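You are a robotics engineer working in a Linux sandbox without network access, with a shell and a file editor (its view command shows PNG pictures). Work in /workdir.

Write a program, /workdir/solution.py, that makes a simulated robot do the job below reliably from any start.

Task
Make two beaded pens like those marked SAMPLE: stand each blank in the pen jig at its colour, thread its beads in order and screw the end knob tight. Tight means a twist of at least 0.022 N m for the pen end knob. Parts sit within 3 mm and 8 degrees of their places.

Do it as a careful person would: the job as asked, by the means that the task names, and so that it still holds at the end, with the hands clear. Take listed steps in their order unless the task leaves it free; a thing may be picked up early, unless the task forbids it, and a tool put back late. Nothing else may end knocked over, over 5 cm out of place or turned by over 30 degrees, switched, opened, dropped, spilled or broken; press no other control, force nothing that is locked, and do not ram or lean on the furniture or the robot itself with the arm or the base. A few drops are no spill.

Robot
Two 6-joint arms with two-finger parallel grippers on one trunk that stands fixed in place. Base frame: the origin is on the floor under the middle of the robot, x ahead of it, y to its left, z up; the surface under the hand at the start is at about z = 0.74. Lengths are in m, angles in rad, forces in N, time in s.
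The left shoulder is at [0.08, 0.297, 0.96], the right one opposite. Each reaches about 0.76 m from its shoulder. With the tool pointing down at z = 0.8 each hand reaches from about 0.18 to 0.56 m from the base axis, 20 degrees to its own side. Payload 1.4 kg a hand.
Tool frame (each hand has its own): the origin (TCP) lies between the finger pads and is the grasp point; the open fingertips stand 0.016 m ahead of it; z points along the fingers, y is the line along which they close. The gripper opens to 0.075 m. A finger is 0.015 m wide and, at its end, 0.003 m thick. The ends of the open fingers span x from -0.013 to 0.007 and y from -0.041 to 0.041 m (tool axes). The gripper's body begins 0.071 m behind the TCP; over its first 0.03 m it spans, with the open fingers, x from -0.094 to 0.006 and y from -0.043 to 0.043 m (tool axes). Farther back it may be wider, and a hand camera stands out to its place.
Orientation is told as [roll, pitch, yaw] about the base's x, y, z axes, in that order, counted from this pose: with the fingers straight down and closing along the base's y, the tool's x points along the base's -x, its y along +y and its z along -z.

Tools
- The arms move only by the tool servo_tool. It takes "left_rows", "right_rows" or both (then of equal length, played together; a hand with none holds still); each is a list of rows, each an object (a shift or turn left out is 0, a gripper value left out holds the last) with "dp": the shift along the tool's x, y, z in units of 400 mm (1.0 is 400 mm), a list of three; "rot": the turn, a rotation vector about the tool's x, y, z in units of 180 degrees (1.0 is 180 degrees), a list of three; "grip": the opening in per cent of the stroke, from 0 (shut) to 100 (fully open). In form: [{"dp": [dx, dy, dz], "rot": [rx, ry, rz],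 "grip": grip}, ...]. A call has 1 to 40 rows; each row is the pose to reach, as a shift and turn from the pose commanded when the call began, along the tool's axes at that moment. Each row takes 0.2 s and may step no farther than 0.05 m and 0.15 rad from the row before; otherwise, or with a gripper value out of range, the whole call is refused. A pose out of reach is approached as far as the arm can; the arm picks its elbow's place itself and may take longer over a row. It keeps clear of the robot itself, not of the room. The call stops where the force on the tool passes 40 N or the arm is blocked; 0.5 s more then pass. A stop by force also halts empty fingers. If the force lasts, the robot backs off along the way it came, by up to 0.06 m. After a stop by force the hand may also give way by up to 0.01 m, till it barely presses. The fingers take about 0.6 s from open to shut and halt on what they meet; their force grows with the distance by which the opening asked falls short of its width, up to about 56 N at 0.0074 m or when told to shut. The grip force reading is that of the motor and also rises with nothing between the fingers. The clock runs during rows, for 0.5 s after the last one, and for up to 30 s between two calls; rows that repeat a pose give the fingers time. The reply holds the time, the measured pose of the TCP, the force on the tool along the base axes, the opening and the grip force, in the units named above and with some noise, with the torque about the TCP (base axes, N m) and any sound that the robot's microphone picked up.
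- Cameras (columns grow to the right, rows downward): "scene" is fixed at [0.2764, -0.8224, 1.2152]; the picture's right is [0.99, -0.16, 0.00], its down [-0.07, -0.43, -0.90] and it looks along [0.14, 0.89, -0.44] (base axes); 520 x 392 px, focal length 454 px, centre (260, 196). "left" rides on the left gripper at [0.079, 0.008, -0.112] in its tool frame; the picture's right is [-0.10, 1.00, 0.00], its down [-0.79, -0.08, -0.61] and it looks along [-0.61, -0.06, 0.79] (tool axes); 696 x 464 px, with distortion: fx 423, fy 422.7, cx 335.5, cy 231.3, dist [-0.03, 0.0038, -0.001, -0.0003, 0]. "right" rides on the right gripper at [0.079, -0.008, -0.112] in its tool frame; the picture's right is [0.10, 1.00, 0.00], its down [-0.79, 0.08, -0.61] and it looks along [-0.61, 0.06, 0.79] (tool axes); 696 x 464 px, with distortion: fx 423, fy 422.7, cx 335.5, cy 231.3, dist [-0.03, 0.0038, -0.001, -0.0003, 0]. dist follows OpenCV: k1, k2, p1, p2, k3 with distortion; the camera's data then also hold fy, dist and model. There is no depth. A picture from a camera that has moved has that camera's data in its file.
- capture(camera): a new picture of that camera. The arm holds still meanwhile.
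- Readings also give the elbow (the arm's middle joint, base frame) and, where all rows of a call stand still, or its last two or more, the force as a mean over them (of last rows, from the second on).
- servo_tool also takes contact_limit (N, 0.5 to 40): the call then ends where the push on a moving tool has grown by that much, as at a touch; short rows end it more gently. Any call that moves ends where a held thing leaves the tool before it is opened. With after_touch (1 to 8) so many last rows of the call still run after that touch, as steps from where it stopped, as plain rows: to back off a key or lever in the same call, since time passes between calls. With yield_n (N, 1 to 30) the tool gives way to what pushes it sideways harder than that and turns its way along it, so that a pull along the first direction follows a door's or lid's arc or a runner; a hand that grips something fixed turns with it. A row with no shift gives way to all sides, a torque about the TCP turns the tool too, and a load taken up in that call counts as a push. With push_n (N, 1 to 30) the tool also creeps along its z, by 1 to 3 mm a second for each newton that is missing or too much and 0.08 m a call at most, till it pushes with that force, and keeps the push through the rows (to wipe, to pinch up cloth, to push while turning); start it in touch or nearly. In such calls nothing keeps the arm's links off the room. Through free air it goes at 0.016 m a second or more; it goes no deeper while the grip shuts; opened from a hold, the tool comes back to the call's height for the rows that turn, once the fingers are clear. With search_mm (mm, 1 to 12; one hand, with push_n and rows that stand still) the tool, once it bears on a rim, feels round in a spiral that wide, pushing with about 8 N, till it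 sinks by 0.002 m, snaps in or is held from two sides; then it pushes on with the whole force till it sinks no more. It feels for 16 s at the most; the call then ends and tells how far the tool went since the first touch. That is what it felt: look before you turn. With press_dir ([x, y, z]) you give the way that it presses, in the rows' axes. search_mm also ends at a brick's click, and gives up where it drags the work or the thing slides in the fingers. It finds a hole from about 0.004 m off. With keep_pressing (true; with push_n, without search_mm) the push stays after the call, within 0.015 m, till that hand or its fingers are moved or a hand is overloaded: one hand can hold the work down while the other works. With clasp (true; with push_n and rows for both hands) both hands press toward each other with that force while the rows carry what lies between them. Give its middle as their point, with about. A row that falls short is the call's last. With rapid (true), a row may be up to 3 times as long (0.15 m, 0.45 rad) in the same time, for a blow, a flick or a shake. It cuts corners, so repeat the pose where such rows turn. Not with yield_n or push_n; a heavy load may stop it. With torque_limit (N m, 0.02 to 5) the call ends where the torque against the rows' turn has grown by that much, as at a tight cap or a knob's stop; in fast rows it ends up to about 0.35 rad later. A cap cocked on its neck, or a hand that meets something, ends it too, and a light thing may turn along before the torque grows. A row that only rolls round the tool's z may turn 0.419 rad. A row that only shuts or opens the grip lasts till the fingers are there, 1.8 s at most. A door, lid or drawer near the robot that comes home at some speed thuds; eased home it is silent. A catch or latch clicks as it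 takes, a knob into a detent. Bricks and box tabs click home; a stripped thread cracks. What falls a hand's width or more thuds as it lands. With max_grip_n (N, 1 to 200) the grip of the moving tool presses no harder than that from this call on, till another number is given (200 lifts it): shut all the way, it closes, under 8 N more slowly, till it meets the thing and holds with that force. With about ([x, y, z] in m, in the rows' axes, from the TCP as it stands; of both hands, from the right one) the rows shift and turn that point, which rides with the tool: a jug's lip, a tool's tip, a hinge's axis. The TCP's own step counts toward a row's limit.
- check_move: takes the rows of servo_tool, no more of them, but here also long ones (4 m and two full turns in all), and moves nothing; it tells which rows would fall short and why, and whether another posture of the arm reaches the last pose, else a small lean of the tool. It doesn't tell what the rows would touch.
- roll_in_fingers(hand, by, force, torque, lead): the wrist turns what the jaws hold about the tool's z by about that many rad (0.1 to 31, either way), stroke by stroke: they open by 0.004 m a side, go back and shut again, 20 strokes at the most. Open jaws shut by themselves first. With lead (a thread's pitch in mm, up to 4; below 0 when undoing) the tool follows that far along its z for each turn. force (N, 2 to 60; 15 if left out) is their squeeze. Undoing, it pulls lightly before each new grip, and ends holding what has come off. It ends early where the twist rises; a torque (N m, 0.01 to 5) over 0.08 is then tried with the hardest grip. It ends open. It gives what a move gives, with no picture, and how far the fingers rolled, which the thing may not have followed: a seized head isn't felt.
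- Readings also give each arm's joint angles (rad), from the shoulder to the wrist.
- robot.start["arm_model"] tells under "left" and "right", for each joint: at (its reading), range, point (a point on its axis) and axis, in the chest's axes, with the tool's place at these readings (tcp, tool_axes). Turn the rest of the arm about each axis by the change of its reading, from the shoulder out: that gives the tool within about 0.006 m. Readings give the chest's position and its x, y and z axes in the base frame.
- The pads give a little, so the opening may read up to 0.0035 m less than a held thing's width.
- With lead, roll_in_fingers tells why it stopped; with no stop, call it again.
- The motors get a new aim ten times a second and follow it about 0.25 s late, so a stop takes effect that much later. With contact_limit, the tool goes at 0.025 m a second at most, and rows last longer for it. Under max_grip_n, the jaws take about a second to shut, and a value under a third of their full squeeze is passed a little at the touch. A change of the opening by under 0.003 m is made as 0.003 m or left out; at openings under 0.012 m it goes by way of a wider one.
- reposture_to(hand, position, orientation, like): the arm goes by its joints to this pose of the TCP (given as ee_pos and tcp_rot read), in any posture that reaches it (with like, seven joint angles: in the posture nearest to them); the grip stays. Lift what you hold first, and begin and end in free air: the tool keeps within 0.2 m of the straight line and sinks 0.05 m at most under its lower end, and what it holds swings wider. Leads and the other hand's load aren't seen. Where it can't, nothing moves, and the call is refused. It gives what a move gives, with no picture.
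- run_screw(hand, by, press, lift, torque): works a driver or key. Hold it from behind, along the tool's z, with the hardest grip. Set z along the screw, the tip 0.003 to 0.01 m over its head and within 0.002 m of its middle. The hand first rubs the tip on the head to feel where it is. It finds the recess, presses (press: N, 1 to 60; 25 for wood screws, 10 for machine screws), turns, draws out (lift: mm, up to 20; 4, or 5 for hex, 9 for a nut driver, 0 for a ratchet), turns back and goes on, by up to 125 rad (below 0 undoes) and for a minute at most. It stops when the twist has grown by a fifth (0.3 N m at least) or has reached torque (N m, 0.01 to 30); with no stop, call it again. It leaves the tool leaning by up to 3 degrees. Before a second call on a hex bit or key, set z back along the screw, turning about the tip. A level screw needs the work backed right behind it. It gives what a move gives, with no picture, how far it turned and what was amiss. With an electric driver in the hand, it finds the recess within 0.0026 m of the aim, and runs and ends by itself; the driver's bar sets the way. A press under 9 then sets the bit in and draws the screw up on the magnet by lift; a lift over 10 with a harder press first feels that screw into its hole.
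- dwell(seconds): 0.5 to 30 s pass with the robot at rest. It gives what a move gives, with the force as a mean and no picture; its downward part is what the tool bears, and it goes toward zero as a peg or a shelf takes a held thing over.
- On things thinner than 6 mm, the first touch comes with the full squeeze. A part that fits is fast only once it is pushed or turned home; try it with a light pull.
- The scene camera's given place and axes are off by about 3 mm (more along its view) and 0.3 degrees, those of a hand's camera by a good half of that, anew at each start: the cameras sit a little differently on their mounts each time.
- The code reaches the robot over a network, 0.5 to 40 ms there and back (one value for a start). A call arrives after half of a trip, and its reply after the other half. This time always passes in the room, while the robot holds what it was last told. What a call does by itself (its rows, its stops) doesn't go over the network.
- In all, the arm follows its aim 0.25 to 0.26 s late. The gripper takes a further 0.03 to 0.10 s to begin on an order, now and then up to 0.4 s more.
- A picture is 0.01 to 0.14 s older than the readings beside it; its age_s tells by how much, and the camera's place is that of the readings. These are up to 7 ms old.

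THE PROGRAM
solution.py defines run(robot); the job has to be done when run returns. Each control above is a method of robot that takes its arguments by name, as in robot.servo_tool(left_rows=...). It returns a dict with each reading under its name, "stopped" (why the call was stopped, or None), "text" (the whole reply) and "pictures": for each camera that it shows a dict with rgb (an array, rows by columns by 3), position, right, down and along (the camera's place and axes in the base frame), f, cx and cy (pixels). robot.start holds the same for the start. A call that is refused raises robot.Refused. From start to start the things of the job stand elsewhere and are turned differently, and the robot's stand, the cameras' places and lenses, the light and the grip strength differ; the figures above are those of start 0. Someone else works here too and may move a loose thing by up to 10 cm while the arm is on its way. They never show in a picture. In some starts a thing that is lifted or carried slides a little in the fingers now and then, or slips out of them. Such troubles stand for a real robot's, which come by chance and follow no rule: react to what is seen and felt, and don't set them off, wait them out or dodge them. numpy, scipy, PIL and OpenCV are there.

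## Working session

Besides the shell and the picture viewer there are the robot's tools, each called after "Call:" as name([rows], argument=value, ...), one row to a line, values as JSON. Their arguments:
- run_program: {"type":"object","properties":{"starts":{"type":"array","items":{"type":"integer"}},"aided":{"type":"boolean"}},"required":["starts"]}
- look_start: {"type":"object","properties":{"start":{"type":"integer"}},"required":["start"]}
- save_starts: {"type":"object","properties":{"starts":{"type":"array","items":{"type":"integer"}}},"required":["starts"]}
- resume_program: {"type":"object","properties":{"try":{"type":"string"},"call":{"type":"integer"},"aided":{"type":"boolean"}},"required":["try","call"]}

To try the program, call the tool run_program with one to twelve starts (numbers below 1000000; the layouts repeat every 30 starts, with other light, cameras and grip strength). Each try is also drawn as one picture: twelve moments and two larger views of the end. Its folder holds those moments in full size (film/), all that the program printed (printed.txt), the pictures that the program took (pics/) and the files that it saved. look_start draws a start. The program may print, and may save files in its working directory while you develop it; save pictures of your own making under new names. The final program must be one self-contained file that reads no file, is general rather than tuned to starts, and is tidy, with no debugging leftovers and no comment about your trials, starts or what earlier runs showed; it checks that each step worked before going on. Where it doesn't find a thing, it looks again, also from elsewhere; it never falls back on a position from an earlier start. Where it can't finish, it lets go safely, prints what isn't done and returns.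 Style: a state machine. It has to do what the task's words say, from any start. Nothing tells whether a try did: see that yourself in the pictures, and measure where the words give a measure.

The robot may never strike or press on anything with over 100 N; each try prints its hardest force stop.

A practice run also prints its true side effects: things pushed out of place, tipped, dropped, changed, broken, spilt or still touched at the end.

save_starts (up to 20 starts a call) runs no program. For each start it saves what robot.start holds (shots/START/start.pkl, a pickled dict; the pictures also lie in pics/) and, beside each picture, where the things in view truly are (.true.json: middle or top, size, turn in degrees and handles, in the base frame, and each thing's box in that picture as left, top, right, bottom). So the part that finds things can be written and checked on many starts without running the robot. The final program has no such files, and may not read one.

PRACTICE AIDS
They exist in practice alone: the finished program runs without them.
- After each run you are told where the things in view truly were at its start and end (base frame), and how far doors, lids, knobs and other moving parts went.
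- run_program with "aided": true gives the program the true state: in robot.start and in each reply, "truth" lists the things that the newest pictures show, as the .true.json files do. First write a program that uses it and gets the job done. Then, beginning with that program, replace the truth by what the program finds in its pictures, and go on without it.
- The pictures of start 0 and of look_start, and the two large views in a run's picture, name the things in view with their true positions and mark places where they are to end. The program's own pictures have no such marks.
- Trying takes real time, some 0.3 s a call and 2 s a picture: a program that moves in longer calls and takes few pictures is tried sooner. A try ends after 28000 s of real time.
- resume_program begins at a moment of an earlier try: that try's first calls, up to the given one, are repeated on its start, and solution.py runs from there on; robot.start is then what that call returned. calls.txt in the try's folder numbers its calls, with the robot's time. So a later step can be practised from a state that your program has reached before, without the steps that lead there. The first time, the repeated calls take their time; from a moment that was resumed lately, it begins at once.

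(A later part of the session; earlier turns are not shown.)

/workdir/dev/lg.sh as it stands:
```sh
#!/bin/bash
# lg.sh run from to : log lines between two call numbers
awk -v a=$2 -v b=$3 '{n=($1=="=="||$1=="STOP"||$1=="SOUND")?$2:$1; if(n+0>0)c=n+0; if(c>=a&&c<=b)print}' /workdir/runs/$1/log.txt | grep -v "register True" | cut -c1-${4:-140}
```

```bash
cd /workdir; sh dev/lg.sh 043_start45 640 735 170
```

```text
   643 shows_part teal 4 True
== 643 inspect ('pink', 5) t737 real632
   651 locate cream ball None
   651 locate white barrel None
   651 locate end knob q1.47 at[458.6 201.2 756. ] tilt0 e[ 0.6 -0.8 -0. ] T0
== 651 pick ('pink', 5) t748 real638
   grasp left -10/35 g14 z1>26/35
   655 follow_loose d[-1.2 -0.3  0.3] e[-0.6 -1.   0.3] T0
   656 settle n1 miss[ 0.5 -0.9  0.4]
   657 follow_loose d[-1.  -0.6 -0.1] e[-0.4 -1.3 -0.1] T0
   659 settle n2 miss[ 0.6 -0.6  0.1]
   660 follow_loose d[-0.3  0.1  0. ] e[-0.7 -1.2 -0.1] T0
   661 grip 13.2 F14.7 z756.7
   663 follow_held n1 q2.14 seen0.54 loc[2.4 0.  9.3] tilt0.7 e[ 0.  -1.2  0.2] T1
== 663 start_knob ('pink', 5) t761 real648
   669 settle n1 miss[ 0.3 -0.1 -1.2]
   671 follow_held n2 q1.94 seen0.55 loc[2.3 0.3 9.2] tilt0.1 e[2.8 2.2 0.7] T0
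   671 find_tip q0.86 d[ 1.7 -1.2 -0.6] at[498.4  43.8 909.4] foot[-1.6  1.4 12.5]
   674 settle n3 miss[ 0.2  0.4 -0.3]
   676 follow_held n2 q1.98 seen0.55 loc[ 2.5 -0.1  9.2] tilt0.1 e[1.7 0.8 0.3] T0
   676 find_tip q0.86 d[-0.6 -0.9  0. ] at[497.8  42.9 909.4] foot[0.8 0.9 5.1]
   678 settle n2 miss[0.2 0.4 1.1]
   680 follow_held n2 q1.89 seen0.56 loc[2.4 0.2 9.2] tilt0.2 e[1.9 0.5 0.8] T0
   680 find_tip q0.90 d[-0.2 -0.3  0. ] at[497.6  42.6 909.4] foot[0.2 0.9 6.6]
   687 settle n7 miss[ 0.   0.8 -1.1]
   689 follow_held n2 q1.95 seen0.56 loc[2.4 0.1 9.2] tilt0.1 e[1.7 0.5 0.6] T0
   689 find_tip q0.87 d[-0.1 -0.3  0. ] at[497.6  42.3 909.4] foot[0.1 1.1 4.4]
   692 follow_held n2 q1.79 seen0.56 loc[2.5 0.1 9.2] tilt0.3 e[ 1.7 -0.3 -0.2] T1
   692 find_tip q0.08 d[0.3 1.1 0. ] at[497.9  43.4 909.4] foot[-0.2  0.3 -1.4]
   694 settle n1 miss[ 0.1  1.  -1.2]
   696 follow_held n2 q1.83 seen0.55 loc[ 2.6 -0.3  9.2] tilt0.2 e[ 1.8 -0.  -0.1] T1
   696 find_tip q0.02 d[-3.1 -6.8 -7.4] at[494.4  35.6 902.6] foot[ 3.3  7.4 18.6]
   701 follow_held n2 q1.89 seen0.54 loc[2.3 0.3 9.3] tilt0.2 e[1.6 0.6 1.1] T1
   701 find_tip q0.35 d[-0.9 -6.  -9. ] at[496.6  36.4 901. ] foot[ 1.1  7.3 20.3]
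   706 follow_held n2 q1.78 seen0.57 loc[ 0.   0.1 13. ] tilt0.2 e[1.8 0.1 0.8] T1
   706 find_tip q0.28 d[-1.7 -6.  -9.9] at[495.8  36.4 900.1] foot[ 5.6  8.9 19.4]
start_knob: the rod of the pink pen is not seen
== 706 recover ('pink', 5) t802 real707
== 707 start_knob ('pink', 5) t805 real711
   714 settle n2 miss[2.  1.3 2.2]
   716 follow_held n2 q1.87 seen0.57 loc[2.4 0.3 9.7] tilt0.1 e[ 5.6  2.3 -1.2] T2
   716 find_tip q0.60 d[ 2.8 -6.2 -5.4] at[499.5  38.9 904.6] foot[-4.4  5.9 22. ]
   721 follow_held n2 q1.90 seen0.56 loc[2.4 0.1 9.5] tilt0.1 e[ 1.8 -0.   0.4] T2
   721 find_tip q0.72 d[-9.5  1.2 -3.2] at[487.2  46.2 906.8] foot[ 7.5 -2.3 19.9]
   726 follow_held n2 q1.89 seen0.56 loc[2.4 0.1 9.4] tilt0.1 e[ 1.7 -0.   0.4] T2
   726 find_tip q0.43 d[-1.  -7.8 -3.5] at[495.7  37.2 906.5] foot[-1.   6.7 20.2]
start_knob: the rod of the pink pen is not seen
== 726 recover ('pink', 5) t819 real742
== 727 set_down ('pink', 5) t822 real747
   STOP 731 stopped in row 19 (left hand): the held thing left the tool; the commanded pose is now the measured one
   SOUND 731 heard: thud
set_down: the left hand was stopped: stopped in row 19 (left hand): the held thing left the tool; the commanded pose is now the measured one
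== 731 recover ('pink', 5) t832 real764
```

```bash
cd /workdir; cat src/75_look.py; cat dev/ov.py | head -60; cat dev/m.py
```

```text
# ---------------------------------------------------------------- close looks

def across(view, point):
    """The two directions in which a picture shows a point move, as columns."""
    return swing(UP, point - view.camera.p) @ SIDEWAYS


def far_finger(view, tool):
    return 1 if tool.local(view.camera.p)[1] < 0 else -1


def register(view, hand, outline):
    """Shift a watching camera till the model of a hand's fingertips covers them. False if they do not show."""
    tool, gap = view.tools[hand.name]
    hidden = view.cover(2, but=[(hand.name, -1), (hand.name, 1)])
    patches = [Patch(view, tool, Kind('fingertip', BLACK, finger_corners(gap, sign, 0, 2), bores=(), cut=(-1,)),
                     hidden | view.mask([outline] * (sign == far_finger(view, tool)), 4), 0.014) for sign in (-1, 1)]
    fit = track(patches, tool, 0.01, trust=0.06, free=across(view, tool.p))
    view.shift(tool.p - fit.pose.p)
    return fit.score > 0.25


def near_cover(book, eye):
    """The cover of a book that is turned to an eye; the pale pages beside it may not show."""
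    return dataclasses.replace(book, points=book.points[book.points[:, 1] * eye[1] > 0], bores=())


def follow_held(part, hand, views, threaded):
    """Fit a part that a hand holds; its pose is given, and corrected, in the tool's axes.

    The hand's own picture comes first and fixes the line on which the part lies. A watching camera tells
    its place on that line, and is shifted by what is left over, so that it measures from the part itself."""
    tool, own = hand.pose, views[0]
    kind = dataclasses.replace(part.kind, bores=()) if threaded else part.kind
    pose = tool @ part.pose
    front = dataclasses.replace(kind, colour=ANY_COLOUR) if part.kind in PALE else kind
    side = dataclasses.replace(kind, colour=Contrast, ribbed=False) if kind.colour is WHITE else kind

    def refit(patches, pose, reach, trust, stretch=np.eye(3)):
        """Fit what one picture shows: a shift across its sight line and, of a blank, the lean about that line."""
        axes = patches[0].frame.R
        spin = heading(axes[:, 2] @ pose.R) * kind.blank
        return track(patches, Pose(pose.p, pose.R @ rot_z(spin)), reach, (0.05 * kind.blank, 0, 0), trust, stretch @ axes @ SIDEWAYS)

    patches = [Patch(own, pose, front, own.cover(1), 0.011)]
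    fit = refit(patches, pose, 0.005, 0.15)
    pose = fit.pose
    for view in views[1:]:
        hidden = view.cover(1, but=[(hand.name, far_finger(view, tool))])
        flat, ray = across(view, pose.p), unit(pose.p - own.camera.p)
        slant = flat @ flat.T @ ray
        stretch = np.eye(3) + (0.4 + 1.6 * kind.blank) * np.outer(slant, slant)
        shapes = [side] + [near_cover(side, pose.local(view.camera.p))] * (part.kind is BOOK)
        seen = refit([Patch(view, pose, shape, hidden, 0.013 + 0.01 * kind.blank) for shape in shapes], pose, 0.006, 0.08, stretch).pose
        pose = pose.turned(swing(pose.R[:, 2], seen.R[:, 2]), tool.apply(GRIP))
        offset = flat @ flat.T @ (seen.p - pose.p)
        slide = offset @ slant / (slant @ slant + 0.1)
        slide *= (0.6 + 0.4 * (abs(slide) > 0.004)) * (norm(offset - slide * slant) < 0.0012 + 0.4 * kind.blank * norm(offset))
        pose = pose.shifted(slide * ray)
        view.shift(slide * slant - offset)
        patches += [Patch(view, pose, shape, hidden, 0.011) for shape in shapes]
        pose = track(patches, pose, 0.001, trust=0.5).pose
    part.pose = tool.inverse() @ pose
    return fit


def squared_up(kind, pose):
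    """A part's pose in tool axes once the pads have shut on it and turned it flat against them."""
    if kind.points is BALL:
        return pose.shifted([0, -pose.p[1], 0])
    closing = pose.R[1]
    kept = np.eye(3)[abs(closing).argmax()] if kind.square or abs(closing[2]) > 0.7 else np.array([1, 1, 0])
    grip = pose.local(GRIP)[2] * UP * kind.blank
    pose = pose.turned(swing(pose.R @ (closing * kept), [0, 1, 0]), pose.apply(grip))
    return pose.shifted([0, -pose.apply(grip)[1], 0])


def share_in_view(outline, finger, sight):
    """How much of a held part shows beside the finger in front of it, seen along a sight line."""
    part, cover = (cv2.convexHull(np.float32(points @ swing(UP, sight)[:, :2] / MM)) for points in (outline, finger))
    return 1 - cv2.intersectConvexConvex(part, cover)[0] / cv2.contourArea(part)


def follow_loose(part, views, solids, height):
    """Fit a resting part again from the pictures of the hand that comes for it, if they show it.

    The nearest has the last word; along its sight line, the height at which the part should rest counts for half."""
    standing = part.kind.blank and part.upright
    kind = stub(part.kind) if standing else part.kind
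    if kind is KNOB:        # it mirrors the dark fingers
        kind = dataclasses.replace(kind, colour=ANY_COLOUR)
    patches = patches_of(kind, part.pose.p, views, solids, margin=0.022)
    if not patches:
        return part.pose
    tilt = 0 if part.upright else 0.08
    fit = track(patches, part.pose, 0.008, (tilt, tilt, 0.08 * kind.square), 0.12)
    near, far = (track(patches[:1], fit.pose, reach, trust=0.0009 / reach, free=patches[0].frame.R @ SIDEWAYS) for reach in (0.006, 0.018))
    near = far if far.quality > max(near.quality + 0.4, 1.0) else near
    if max(fit.quality, near.quality) < kind.least:
        raise Setback(f'the {kind.name} is no longer where it was')
    ray = patches[0].frame.R[:, 2]
    return near.pose.shifted(0.5 * ray * (height - near.pose.p[2]) * ray[2] / max(ray[2] ** 2, 0.3) * (not kind.blank))


def lowered(kind, drop):
    """A kind of part about an origin that lies so far above its middle."""
    return dataclasses.replace(kind, points=kind.points - drop * UP, bores=())


def rod_marks(beads, free):
    """What shows of a pen near the rod's tip, as kinds with their origin at that tip."""
    marks = [Kind('rod', BRASS, lathe((1.5, -length / MM), (1.5, 0)), bores=(), cut=(-1,)) for length in (min(free, 0.03), 0.005)]
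    return marks + [lowered(kind, free + kind.height / 2) for kind in beads[-1:] if free < 0.012]


def find_tip(marks, tip, views, in_front, reach, rise):
    """The rod's tip, within reach beside and rise above or below a point, and how well the last view shows the rod there."""
    beyond = Kind('rod', BRASS, lathe((1.5, 1.5), (1.5, 6)), bores=(), cut=(-1, 1))
    patches = [[Patch(view, Pose(tip, NO_TURN), kind, view.cover(1) | view.mask([in_front], 2), reach + 0.006)
                for kind in [beyond] + marks] for view in views]

    def doubt(positions, rotations):
        goes_on = np.mean([np.maximum(own[0].match(positions, rotations)[0], 0) for own in patches], 0)
        return 0.4 * goes_on + 0.0006 / reach * np.log1p((norm(positions - tip) / (3 * MM)) ** 2 / 2)

    guesses = [pose for high in np.arange(-rise, rise + MM, 2 * MM) for pose in scatter(tip + high * UP, reach, MM)]
    pose = fit_pose([patch for own in patches for patch in own[1:]], guesses, np.diag([MM, MM, min(rise, MM)]), doubt=doubt).pose
    score, seen = np.mean([patch.match(pose.p[None], pose.R[None]) for patch in patches[-1][1:]], 0)
    return pose.p, score[0] / max(seen[0], 0.35)


def find_marks(marks, point, views, in_front=(), free=np.eye(3), reach=0.007):
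    """Fit upright shapes that share one origin near a point; in_front are the corners of what may hide them."""
    prior = Pose(point, NO_TURN)
    patches = []
    for view in views:
        hidden = view.cover(1) | view.mask(in_front, 2)
        patches += [Patch(view, prior, kind, hidden, max(reach, 0.007) + 0.004) for kind in marks]
    return track(patches, prior, reach, trust=0.0006 / reach, free=free)
import sys,glob;sys.path.insert(0,'/workdir/dev')
from trace_dev import *
def rundir(s): return sorted(glob.glob(f'/workdir/runs/{s}*'))[0]
def tile(v,c,shapes,mm=.024,n=300,text=''):
    """crop about c with outlines; shapes: (points,colour)"""
    p=v.project(np.array(c));s=v.scale(np.array(c))*mm
    g=np.stack(np.meshgrid(np.linspace(1,-1,n),np.linspace(1,-1,n)),-1)*s+p
    im=cv2.remap(v.balanced(),g.astype(np.float32),None,cv2.INTER_CUBIC);im=np.uint8(np.clip(255*(np.maximum(im,0)/230)**.75,0,255)).copy()
    for pts,col in shapes:
        q=(1-(v.project(pts)-p)/s)/2*(n-1)
        if len(pts)==1: cv2.drawMarker(im,tuple(np.int32(np.round(q[0])).tolist()),col,cv2.MARKER_CROSS,7)
        else: cv2.polylines(im,[np.int32(np.round(cv2.convexHull(np.float32(q))*16))],True,col,1,cv2.LINE_AA,4)
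    cv2.putText(im,f'{getattr(v,"call","")} {text}',(3,13),0,.42,(255,255,0),1);return im
def fingers(v,name):
    t,g=v.tools[name];return [(t.apply(finger_corners(g,s,0,2)),(0,160,255)) for s in(-1,1)]
def save(ims,cols):
    while len(ims)%cols: ims.append(ims[0]*0)
    cv2.imwrite('/workdir/tmp/a.png',np.vstack([np.hstack(ims[i:i+cols]) for i in range(0,len(ims),cols)])[...,::-1])
def tiles(run,lo,hi,names):
    ims=[]
    for c,st,name,b,r in events(rundir(run)):
        if not lo<=c<=hi or name not in names: continue
        a,k=loads(b);r=loads(r)
        if name=='follow_held':
            part,hand,vs=a[:3]
            for v in vs: ims.append(tile(v,r.pose.p,fingers(v,hand.name)+[(r.pose.apply(part.kind.points),(0,255,0))]+[(r.pose.apply([[0,0,e*part.kind.height/2]]),(0,255,0)) for e in(-1,1)],.05 if part.kind.blank else .024,text=f'held q{r.quality:.2f}'))
        if name=='find_marks':
            for v in a[2]: ims.append(tile(v,r.pose.p,[(r.pose.apply(m.points),(0,255,0)) for m in a[0]],text=f'marks q{r.quality:.2f}'))
        if name=='find_tip':
            for v in a[2]: ims.append(tile(v,r[0],[(m.points+r[0],(0,255,0)) for m in a[0]]+[(a[3],(255,0,255))],text=f'tip q{r[1]:.2f}'))
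        if name=='follow_loose' and r:
            v=a[1][-1];ims.append(tile(v,r.p,fingers(v,v.name)+[(r.apply(a[0].kind.points),(0,255,0))],text='loose'))
        if name=='locate':
            for v in a[3]: ims.append(tile(v,a[2],[(r.pose.apply(r.kind.points),(0,255,0))]+[(r.pose.apply([[0,0,e*r.kind.height/2]]),(255,0,255)) for e in r.kind.bores] if r else [],text=f'{a[1].name} '+(f'q{r.quality:.2f}' if r else '-')))
    return ims
if __name__=='__main__':
    ims=[]
    for spec in sys.argv[3:]:
        run,rng=spec.split(':');lo,hi=(rng.split('-')*2)[:2];ims+=tiles(run,int(lo),int(hi),sys.argv[2].split(','))
    save(ims,int(sys.argv[1]))
import sys,cv2,numpy as np,glob
# m.py run cols scale calls...   (upright hand pictures of a traced run)
run=glob.glob(f'/workdir/runs/{sys.argv[1]}*')[0];cols,sc=int(sys.argv[2]),float(sys.argv[3]);ims=[]
have=sorted(int(f.split('/')[-1][:-4]) for f in glob.glob(run+'/v/*.jpg'));calls=[]
for a in sys.argv[4:]:
    lo,hi=(a.split('-')*2)[:2];calls+=[c for c in have if int(lo)<=c<=int(hi)]
for c in calls:
    im=cv2.resize(cv2.imread(f'{run}/v/{c}.jpg')[::-1,::-1],None,fx=sc,fy=sc,interpolation=cv2.INTER_CUBIC if sc>1 else cv2.INTER_AREA)
    cv2.putText(im,str(c),(4,16),0,.55,(0,255,255),1);ims.append(im)
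while len(ims)%cols: ims.append(ims[0]*0)
cv2.imwrite('/workdir/tmp/a.png',np.vstack([np.hstack(ims[i:i+cols]) for i in range(0,len(ims),cols)]))
```

```bash
cd /workdir; rm -f tmp/a.png; python dev/ov.py 3 find_tip 043_start45:688-702; ls -la tmp/a.png
```

```text
-rw-r--r-- 1 agent agent 853784 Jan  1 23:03 tmp/a.png
```

View /workdir/tmp/a.png

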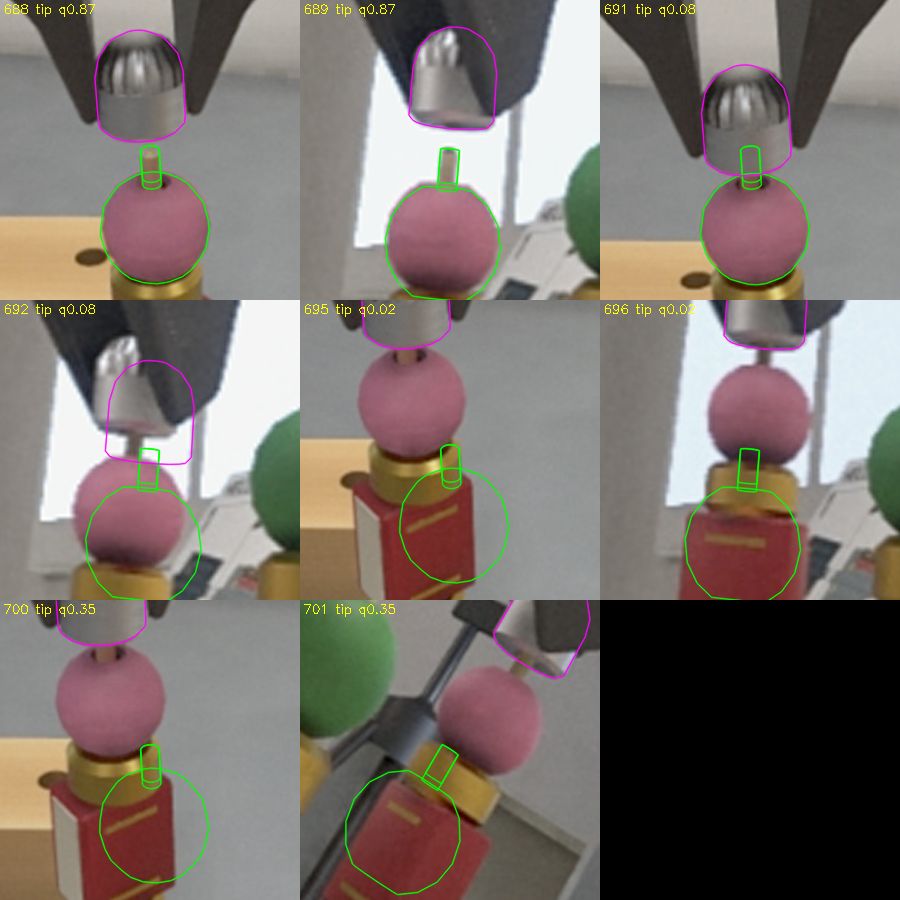

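```bash
cd /workdir; sh dev/lg.sh 043_start43 150 260 190 | grep -v "follow_\|settle" | head -50; echo ------; sh dev/lg.sh 043_start36 835 1075 170 | head -70
```

```text
   160 find_marks teal ring q1.52 seen1.00 d[-2.3  2.1  1.9] at[ 495.8 -172.9  791.9] foot[10.2 -4.   7.2]
   165 find_marks teal ring q1.53 seen1.00 d[-1.7  1.1  0.8] at[ 496.4 -173.9  790.8] foot[-0.1  1.4  7.5]
   STOP 166 stopped in row 6 (left hand): the force on the tool changed by as much as was asked; the commanded pose now li
   TEXT 166 stopped in row 6 (left hand): the force on the tool changed by as much as was asked; the commanded pose now lies on the row's line, as far along as the tool got
stand: the teal blank did not go into the jig
== 166 recover ('teal', -1) t200 real217
== 167 stand ('teal', -1) t203 real219
   179 find_marks teal ring q1.53 seen1.00 d[-1.6  1.1  0.8] at[ 496.5 -174.   790.8] foot[ 1.9 -3.  10.3]
   185 find_marks teal ring q1.53 seen1.00 d[-1.8  1.   0.7] at[ 496.3 -174.   790.7] foot[ 1.  -0.9  8.1]
   STOP 186 stopped in row 7 (left hand): the force on the tool changed by as much as was asked; the commanded pose now li
   TEXT 186 stopped in row 7 (left hand): the force on the tool changed by as much as was asked; the commanded pose now lies on the row's line, as far along as the tool got
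stand: the teal blank did not go into the jig
== 186 recover ('teal', -1) t219 real233
== 187 stand ('teal', -1) t222 real235
   199 find_marks teal ring q1.53 seen1.00 d[-1.8  0.6  0. ] at[ 496.3 -174.4  790. ] foot[ 2.  -2.7 10.9]
   204 find_marks teal ring q1.53 seen1.00 d[-1.9  0.6  0. ] at[ 496.2 -174.4  790. ] foot[-0.8 -1.   8.2]
   STOP 205 stopped in row 3 (left hand): the force on the tool changed by as much as was asked; the commanded pose now li
   TEXT 205 stopped in row 3 (left hand): the force on the tool changed by as much as was asked; the commanded pose now lies on the row's line, as far along as the tool got
stand: the teal blank did not go into the jig
== 205 recover ('teal', -1) t236 real246
== 206 stand ('teal', -1) t240 real248
   217 find_marks teal ring q1.53 seen1.00 d[-1.6  1.4  1.4] at[ 496.5 -173.6  791.4] foot[-0.  -0.3  8.7]
   STOP 218 stopped in row 3 (left hand): the force on the tool changed by as much as was asked; the commanded pose now li
   TEXT 218 stopped in row 3 (left hand): the force on the tool changed by as much as was asked; the commanded pose now lies on the row's line, as far along as the tool got
stand: the teal blank did not go into the jig
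== 218 recover ('teal', -1) t248 real255
== 219 set_down ('teal', -1) t252 real258
== 228 inspect ('teal', -1) t268 real270
   234 locate_blank q1.68 e[ -8.1 -33.8  32.8] T90
   240 locate_blank q1.64 e[ -8.7 -31.4  34.7] T90
== 240 pick ('teal', -1) t282 real281
   grasp left 74/-21 g26 z2>-5/70
   253 grip 11.2 F16.5 z750.7
== 255 stand ('teal', -1) t304 real297
------
== 839 inspect ('teal', 5) t995 real879
   846 locate cream ball None
   846 locate white barrel None
   846 locate end knob q0.66 at[723.4 419.2 747.5] tilt90 e[251.4 406.2  -8.5] T0
   851 locate cream ball None
   851 locate white barrel None
   851 locate end knob q0.60 at[722.7 420.7 748.5] tilt90 e[250.7 407.7  -7.5] T0
== 851 pick ('teal', 5) t1011 real889
pick: the fingers cannot get at the end knob
== 851 recover ('teal', 5) t1011 real889
   860 shows_part teal 4 True
== 860 survey ('teal', 5) t1025 real897
   905 find_loose None
== 905 inspect ('teal', 5) t1061 real940
   913 locate cream ball None
   913 locate white barrel None
   913 locate end knob q0.67 at[721.  441.9 748.6] tilt90 e[249.  428.9  -7.4] T0
   915 locate cream ball None
   915 locate white barrel None
   915 locate end knob q0.67 at[721.  441.9 748.6] tilt90 e[249.  428.9  -7.4] T0
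== 915 pick ('teal', 5) t1090 real953
pick: the fingers cannot get at the end knob
== 915 recover ('teal', 5) t1090 real953
   924 shows_part teal 4 True
== 924 survey ('teal', 5) t1104 real961
   969 find_loose None
== 969 inspect ('teal', 5) t1140 real1004
   977 locate cream ball None
   977 locate white barrel None
   977 locate end knob None
   983 locate cream ball None
   983 locate white barrel None
   983 locate end knob None
== 983 inspect ('teal', 5) t1182 real1023
   989 locate cream ball None
   989 locate white barrel None
   989 locate end knob None
   995 locate cream ball None
   995 locate white barrel None
   995 locate end knob q0.66 at[720.9 373.4 748. ] tilt90 e[248.9 360.4  -8. ] T0
== 995 pick ('teal', 5) t1200 real1034
pick: the fingers cannot get at the end knob
== 995 recover ('teal', 5) t1200 real1034
   1006 shows_part teal 4 True
== 1006 survey ('teal', 5) t1218 real1043
   1051 find_loose None
== 1051 inspect ('teal', 5) t1254 real1084
   1059 locate cream ball None
   1059 locate white barrel None
   1059 locate end knob q0.70 at[722.9 429.4 747.5] tilt90 e[250.9 416.4  -8.5] T0
   1064 locate cream ball None
   1064 locate white barrel None
   1064 locate end knob q0.65 at[722.2 425.5 748. ] tilt90 e[250.2 412.5  -8. ] T0
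== 1064 pick ('teal', 5) t1285 real1099
pick: the fingers cannot get at the end knob
== 1064 recover ('teal', 5) t1285 real1099
   1073 shows_part teal 4 True
== 1073 survey ('teal', 5) t1299 real1107
```

```bash
cd /workdir; cat src/70_plan.py
```

```text
# ---------------------------------------------------------------- planning

PITCHES = np.arange(20, 101, 5) * DEG       # at which the fingers can bring a part to the jig
BLANK_HOLDS = (0.023, 0.062, 0.09)          # on the barrel, and on the rod if that is out of reach
YAW_STEP = 7 * DEG
BACK_OFF = 0.04


def holding(point, R):
    return Pose(point - R @ GRIP, R)


def ahead(R):
    """The level direction in which a tool with these axes faces."""
    return unit(np.cross(R[:, 1], UP))


def headings(hand, pitch, points, space, gap, theirs):
    """The headings from which a hand can bring its grip to these points and back off from the last, each with its merit."""
    radial = heading(points[0] - hand.base)
    found = {}
    for turn in np.arange(-15, 16) * YAW_STEP:
        R = attitude(radial + turn, pitch)
        joints = [hand.joints_for(holding(point, R), 0.1) for point in points]
        if all(q is not None for q in joints):
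            spheres = hand.spheres(joints[-1], gap)
            room = min(space.clearance(np.vstack([spheres, spheres - np.r_[BACK_OFF * ahead(R), 0]])),
                       separation(spheres, theirs) - 0.006)
            if room > 0.005:
                found[radial + turn] = (25 * min(room, 0.02) + 2 * min(0.4, *map(hand.freedom, joints))
                                        - 150 * hand.strain(joints[-1]) - 0.3 * abs(turn))
    return found


def headings_from(hand, pose, centre, space, theirs):
    """The steps of a clockwise turn of the tool about an upright axis, as far as it is free, to a sixth of a turn."""
    turns = []
    for turn in -np.arange(1, 9) * YAW_STEP:
        q = hand.joints_for(pose.turned(rot_z(turn), centre), 0.07)
        if q is None or min(space.clearance(hand.spheres(q, 0.03)), separation(hand.spheres(q, 0.03), theirs)) < 0.003:
            break
        turns.append(turn)
    if not turns:
        raise Setback(f'the {hand.name} hand has no room to turn')
    return turns


def longest_stroke(yaws):
    """The first and the last heading of the longest clockwise run, of at most a third of a turn."""
    runs = [(first, last) for i, last in enumerate(yaws) for steps, first in enumerate(yaws[i:i + 18])
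            if first - last < (steps + 0.5) * YAW_STEP]
    return max(runs, key=lambda run: run[0] - run[1] - 0.01 * abs(sum(run) / 2 - np.mean(yaws)), default=(0, 0))


@dataclass
class Grasp:
    hand: Hand
    pose: Pose                  # of the tool, measured from the part's origin along the base axes
    width: float
    end: int                    # the end of the part that goes first
    delivery: np.ndarray        # the tool's axes at the jig; None where the part has to be set down first
    gap: float = FULL_GAP
    slack: float = 0.0          # the room around the open fingers


class Planner:
    """Chooses hands and poses that reach and keep clear of everything."""

    def __init__(self, rig, scene):
        self.rig, self.scene = rig, scene

    def resting(self, hand):
        other = self.rig.other(hand)
        return other.spheres(other.rest, FULL_GAP)

    def delivery(self, hand, pitch, name, kind, hold):
        """The merit of the best way to bring a part to its pen at this pitch, and the tool's axes; None if there is none."""
        low = STANDING + hold if kind.blank else TIP + kind.height / 2 - (0.004 if kind is KNOB else 0.02)
        points = [self.scene.on_axis(name, low + rise) for rise in (0.075 if kind.blank else 0.045, 0)]
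        space = self.scene.space(name) if kind.blank else Space(self.scene.tall_solids(name))
        found = headings(hand, pitch, points, space, 0.036, self.resting(hand))
        if not found:
            return None
        if kind is not KNOB:
            yaw = max(found, key=found.get)
            return found[yaw], attitude(yaw, pitch)
        first, last = longest_stroke(list(found))
        return (min(first - last, 1.6) + 0.3 * found[first], attitude(first, pitch)) if first - last > 0.9 else None

    def facing(self, hand, held, name):
        """The tool's axes for bringing a part, as it is held, to its pen; None if it has to be grasped anew."""
        x, y, z = held.axis
        pitch = math.atan2(-x, -z)
        if abs(y) > 0.25 or not PITCHES[0] - 0.1 < pitch < PITCHES[-1] + 0.1:
            return None
        best = self.delivery(hand, pitch, name, held.kind, held.pose.local(GRIP)[2])

    @staticmethod
    def closing_axes(part):
        """The directions across the bore along which the fingers can close on a part."""
        if part.kind.square:
            axes = [sign * part.pose.R[:, i] for i in (0, 1) for sign in (-1, 1)]
        else:
            flat = unit(np.cross(part.axis, UP + [1e-3, 0, 0]))
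            axes = [rot_exp(turn * part.axis) @ flat for turn in np.arange(0, 360, 10) * DEG]
        return [axis for axis in axes if abs(axis[2]) < 0.45]

    def direct_options(self, part, name):
        """Grasps with which the part can go straight to its pen, each with its merit."""
        deliveries = {}
        for y, end, pitch in itertools.product(self.closing_axes(part), part.kind.bores or (-1,), PITCHES):
            up = -end * part.axis
            R = np.array([np.cross(y, up), y, up]).T @ attitude(0, pitch)
            for hand, hold in itertools.product(self.rig.hands, BLANK_HOLDS if part.kind.blank else (0,)):
                option = self.option(hand, part, R, hold, end)
                if option:
                    key = hand, pitch, name, part.kind, hold
                    if key not in deliveries:
                        deliveries[key] = self.delivery(*key)
                    if deliveries[key]:
                        yield option[0] + deliveries[key][0], dataclasses.replace(option[1], delivery=deliveries[key][1])

    def any_options(self, part):
        """All grasps that may lift the part, each with its merit."""
        axes = self.closing_axes(part)
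        if part.kind.points is BALL:
            axes = [rot_z(turn)[:, 1] for turn in np.arange(0, 360, 15) * DEG]
        elif abs(part.axis[2]) < 0.6 and not part.kind.blank:
            axes += [part.axis, -part.axis]
        for y, pitch, hand in itertools.product(axes, np.arange(-30, 61, 5) * DEG, self.rig.hands):
            forward = unit(np.cross(y, UP))
            option = self.option(hand, part, np.array([forward, y, np.cross(forward, y)]).T @ attitude(0, pitch), 0, -1)
            if option:
                yield option

    def option(self, hand, part, R, hold, end):
        """A grasp and its merit, if it is within reach."""
        pose = holding(hold * part.axis, R)
        q = hand.solve(pose.shifted(part.pose.p)) if R[2, 2] < -0.15 else None
        if q is None or hand.freedom(q) < 0.08:
            return None
        if part.kind.blank and pose.local(BLANK_TIP * part.axis)[2] < -0.05:
            return None
        on_rod = hold > BLANK_COLLAR
        width = 0.003 if on_rod else np.ptp(part.kind.points @ part.pose.R.T @ R[:, 1])
        pitch = math.atan2(R[:, 2] @ ahead(R), -R[2, 2])
        merit = (2 * min(hand.freedom(q), 0.35) - 200 * hand.strain(q) - 2 * abs(R[2, 1]) - 15 * hold
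                 - 0.5 * abs(pitch - (1.0 if part.kind.blank and part.upright else 0.45))
                 - 0.15 * abs(wrap(heading(ahead(R)) - heading(part.pose.p - hand.base))))
        return merit, Grasp(hand, pose, width, end, None)

    def fit_in(self, grasp, part, space, slack, stretch):
        """The grasp, raised or drawn back till the open fingers have slack all round; None if they would lose their hold first."""
        hand, R = grasp.hand, grasp.pose.R
        corners = part.kind.points @ part.pose.R.T
        reach = corners @ R[:, 1]
        touch = 0.0 if part.kind.points is BALL else corners[reach > reach.max() - 0.5 * MM, 2].max()
        most = 2 * MM if part.kind.blank and part.upright else touch + stretch
        gap = grasp.width + 2 * slack + (0.016 if part.kind.blank else 0.004)
        origin = self.scene.seat(part)
        joints = [hand.joints_for(grasp.pose.shifted(origin + rise * UP), 0.06) for rise in (0, lift_of(part))]
        if any(q is None for q in joints):
            return None
        spheres = hand.spheres(joints[0], gap)
        spheres[:, 3] += 4 * MM * (spheres[:, 3] > 0.0095)
        if separation(spheres, self.resting(hand)) < 0.02:
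            return None
        spheres = spheres[(space.distances(spheres).min(1) < 0.008) | (spheres[:, 2] - spheres[:, 3] < TABLE + 0.002)]
        shaken = np.vstack([spheres + np.r_[slack * rot_z(turn) @ ahead(R), 0] for turn in np.arange(4) * 90 * DEG])
        for back in (0, 2 * MM, 4 * MM) if grasp.delivery is None else (0,):
            for rise in np.arange(4 * MM if part.kind.square else MM, most + 1e-6, 0.8 * MM):
                shift = rise * UP - back * ahead(R)
                if max((touch * UP - shift) @ R[:, ::2] + [MM, 0]) > stretch:
                    break
                if not len(shaken) or space.clearance(shaken + np.r_[shift, 0]) > 0.4 * MM:
                    return dataclasses.replace(grasp, pose=grasp.pose.shifted(shift), gap=gap, slack=slack)
        return None

    def in_sight(self, grasp, part):
        eye = (grasp.pose @ grasp.hand.mount).p + 0.02 * UP
        beam = np.c_[part.pose.p + np.linspace(0.2, 0.9, 15)[:, None] * eye, np.full(15, 0.004)]
        return Space(self.scene.tall_solids(part)).clearance(beam, False) > 0

    def grasps(self, part, name, direct_only=False):
        """Unlike grasps of a part, the best first; a roomy one that needs a second grasp is preferred to a very tight direct one."""
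        space = self.scene.space(part)
        ranked, found = {}, []
        for direct, slack, stretch in ((1, 5, 3), (1, 3, 3), (0, 4, 3), (1, 1.5, 4.5), (0, 1.5, 4.5), (1, 0.3, 6), (0, 0.3, 6)):
            if not direct and (direct_only or part.kind.blank and part.upright):
                continue
            if direct not in ranked:
                options = self.direct_options(part, name) if direct else self.any_options(part)
                ranked[direct] = [grasp for _, grasp in
                                  sorted(options, key=lambda option: -option[0] - 0.8 * self.in_sight(option[1], part))]
            for grasp in ranked[direct]:
                if all(old.hand is not grasp.hand or norm(rot_log(old.pose.R.T @ grasp.pose.R)) > 0.5 for old in found):
                    grasp = self.fit_in(grasp, part, space, slack * MM, stretch * MM)
                    if grasp:
                        found.append(grasp)
                        yield grasp

    def grasp(self, part, name, direct_only=False):
        return next(self.grasps(part, name, direct_only), None)

    def hemmed_in(self, part, name, recipes):
        """Whether the finished pens would leave the fingers too little room for a part, and less than there is now."""
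        if min(norm(level(part.pose.p - hole)) for hole in self.scene.holes.values()) > 0.2:
            return False
        finished = copy.copy(self.scene)
        finished.pens = {name: recipe[:-1] for name, recipe in recipes.items()}
        later = Planner(self.rig, finished).grasp(part, name)
        if later and later.slack > 2 * MM:
            return False
        now = self.grasp(part, name)
        return bool(now) and (not later or later.slack < now.slack)

    def set_down(self, hand, held, name):
        """A tool pose that rests the held part on a free spot, if possible so that it can go to its pen from there."""
        space = self.scene.space()
        spots = np.array([(x, y, TABLE + 0.002, 0) for x in np.arange(0.3, 0.46, 0.015) for y in np.arange(-0.2, 0.21, 0.02)])
        worth = np.minimum(space.distances(spots).min(1), 0.06) - 0.15 * norm(spots[:, :2] - [0.35, 0])
        tool = hand.pose
        part = tool @ held.pose
        ups = [] if held.kind.square else [unit(np.cross(part.R[:, 2], np.cross(part.R[:, 2], tool.R[:, 2])))]
        if not held.kind.blank:
            ups += [UP] + [sign * part.R[:, i] for sign in (-1, 1) for i in ((0, 1, 2) if held.kind.square else (2,))]
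        options = []
        for up in ups:
            for spot, turn in itertools.product(spots[np.argsort(-worth)[:30:6], :2], np.arange(0, 360, 20) * DEG):
                R = rot_z(turn) @ swing(up, UP) @ part.R
                placed = Part(held.kind, Pose(np.r_[spot, TABLE - (held.kind.points @ R[2]).min()], R), quality=2.0)
                pose = placed.pose @ held.pose.inverse()
                joints = [hand.joints_for(pose.shifted(rise * UP), 0.1) for rise in (0.004, 0.06)]
                if all(q is not None for q in joints):
                    spheres = hand.spheres(joints[0], 0.04, loaded=True)
                    room = min(space.clearance(spheres, False), separation(spheres, self.resting(hand)) - 0.02)
                    drop = max(0.0, -Space().clearance(hand.spheres(joints[0], 0.04)))
                    if room > 0.006 and drop < 0.012:
                        merit = (placed.upright - 2 * held.kind.unsteadiness(R[None])[0] + 20 * min(room, 0.03)
                                 + min(hand.freedom(joints[0]), 0.4) - 400 * drop)
                        options.append((merit, pose.shifted(drop * UP), placed))
        if not options:
            raise Setback(f'no free spot for the {held.kind.name}')
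        options.sort(key=lambda option: -option[0])
        good = (option for option in options[:36:3] if self.grasp(option[2], name, direct_only=True))
        return next(good, options[0])[1:]

    def screwing(self, name):
        """The hand that turns the knob, its pitch and stroke, and the pose in which the other holds the barrel."""
        space = Space(self.scene.tall_solids(name))
        knob = [self.scene.on_axis(name, TIP + rise) for rise in (0.035, 0.002)]
        barrel = self.scene.on_axis(name, JIG_TOP + 0.0145)
        options = []
        for worker, pitch in itertools.product(self.rig.hands, np.array([62, 66, 70]) * DEG):
            holder = self.rig.other(worker)
            holds = headings(holder, pitch, [barrel], self.scene.space(name), 0.036, self.resting(holder))
            for yaw in sorted(holds, key=holds.get)[::-1][:8:2]:
                hold = holding(barrel - 0.0035 * ahead(attitude(yaw, pitch)), attitude(yaw, pitch))
                q = holder.joints_for(hold)
                if q is None:
                    continue
                for slope in np.array([25, 35, 45, 60]) * DEG:
                    yaws = headings(worker, slope, knob, space, 0.03, holder.spheres(q, 0.034))
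                    first, last = longest_stroke([own for own in yaws if (own - yaw) * holder.side > 25 * DEG])
                    merit = first - last + 0.5 * holds[yaw] + 5 * pitch - 0.4 * abs(slope - 0.6)
                    options.append((merit, worker, slope, first, last, hold))
        options = [option for option in options if option[3] - option[4] > 0.5]
        if not options:
            raise Setback(f'no room to screw the {name} pen tight')
        return max(options, key=lambda option: option[0])[1:]


def lift_of(part):
    """How far a part is raised to get it clear of its place."""
    return 0.075 if part.kind.blank else 0.05
```

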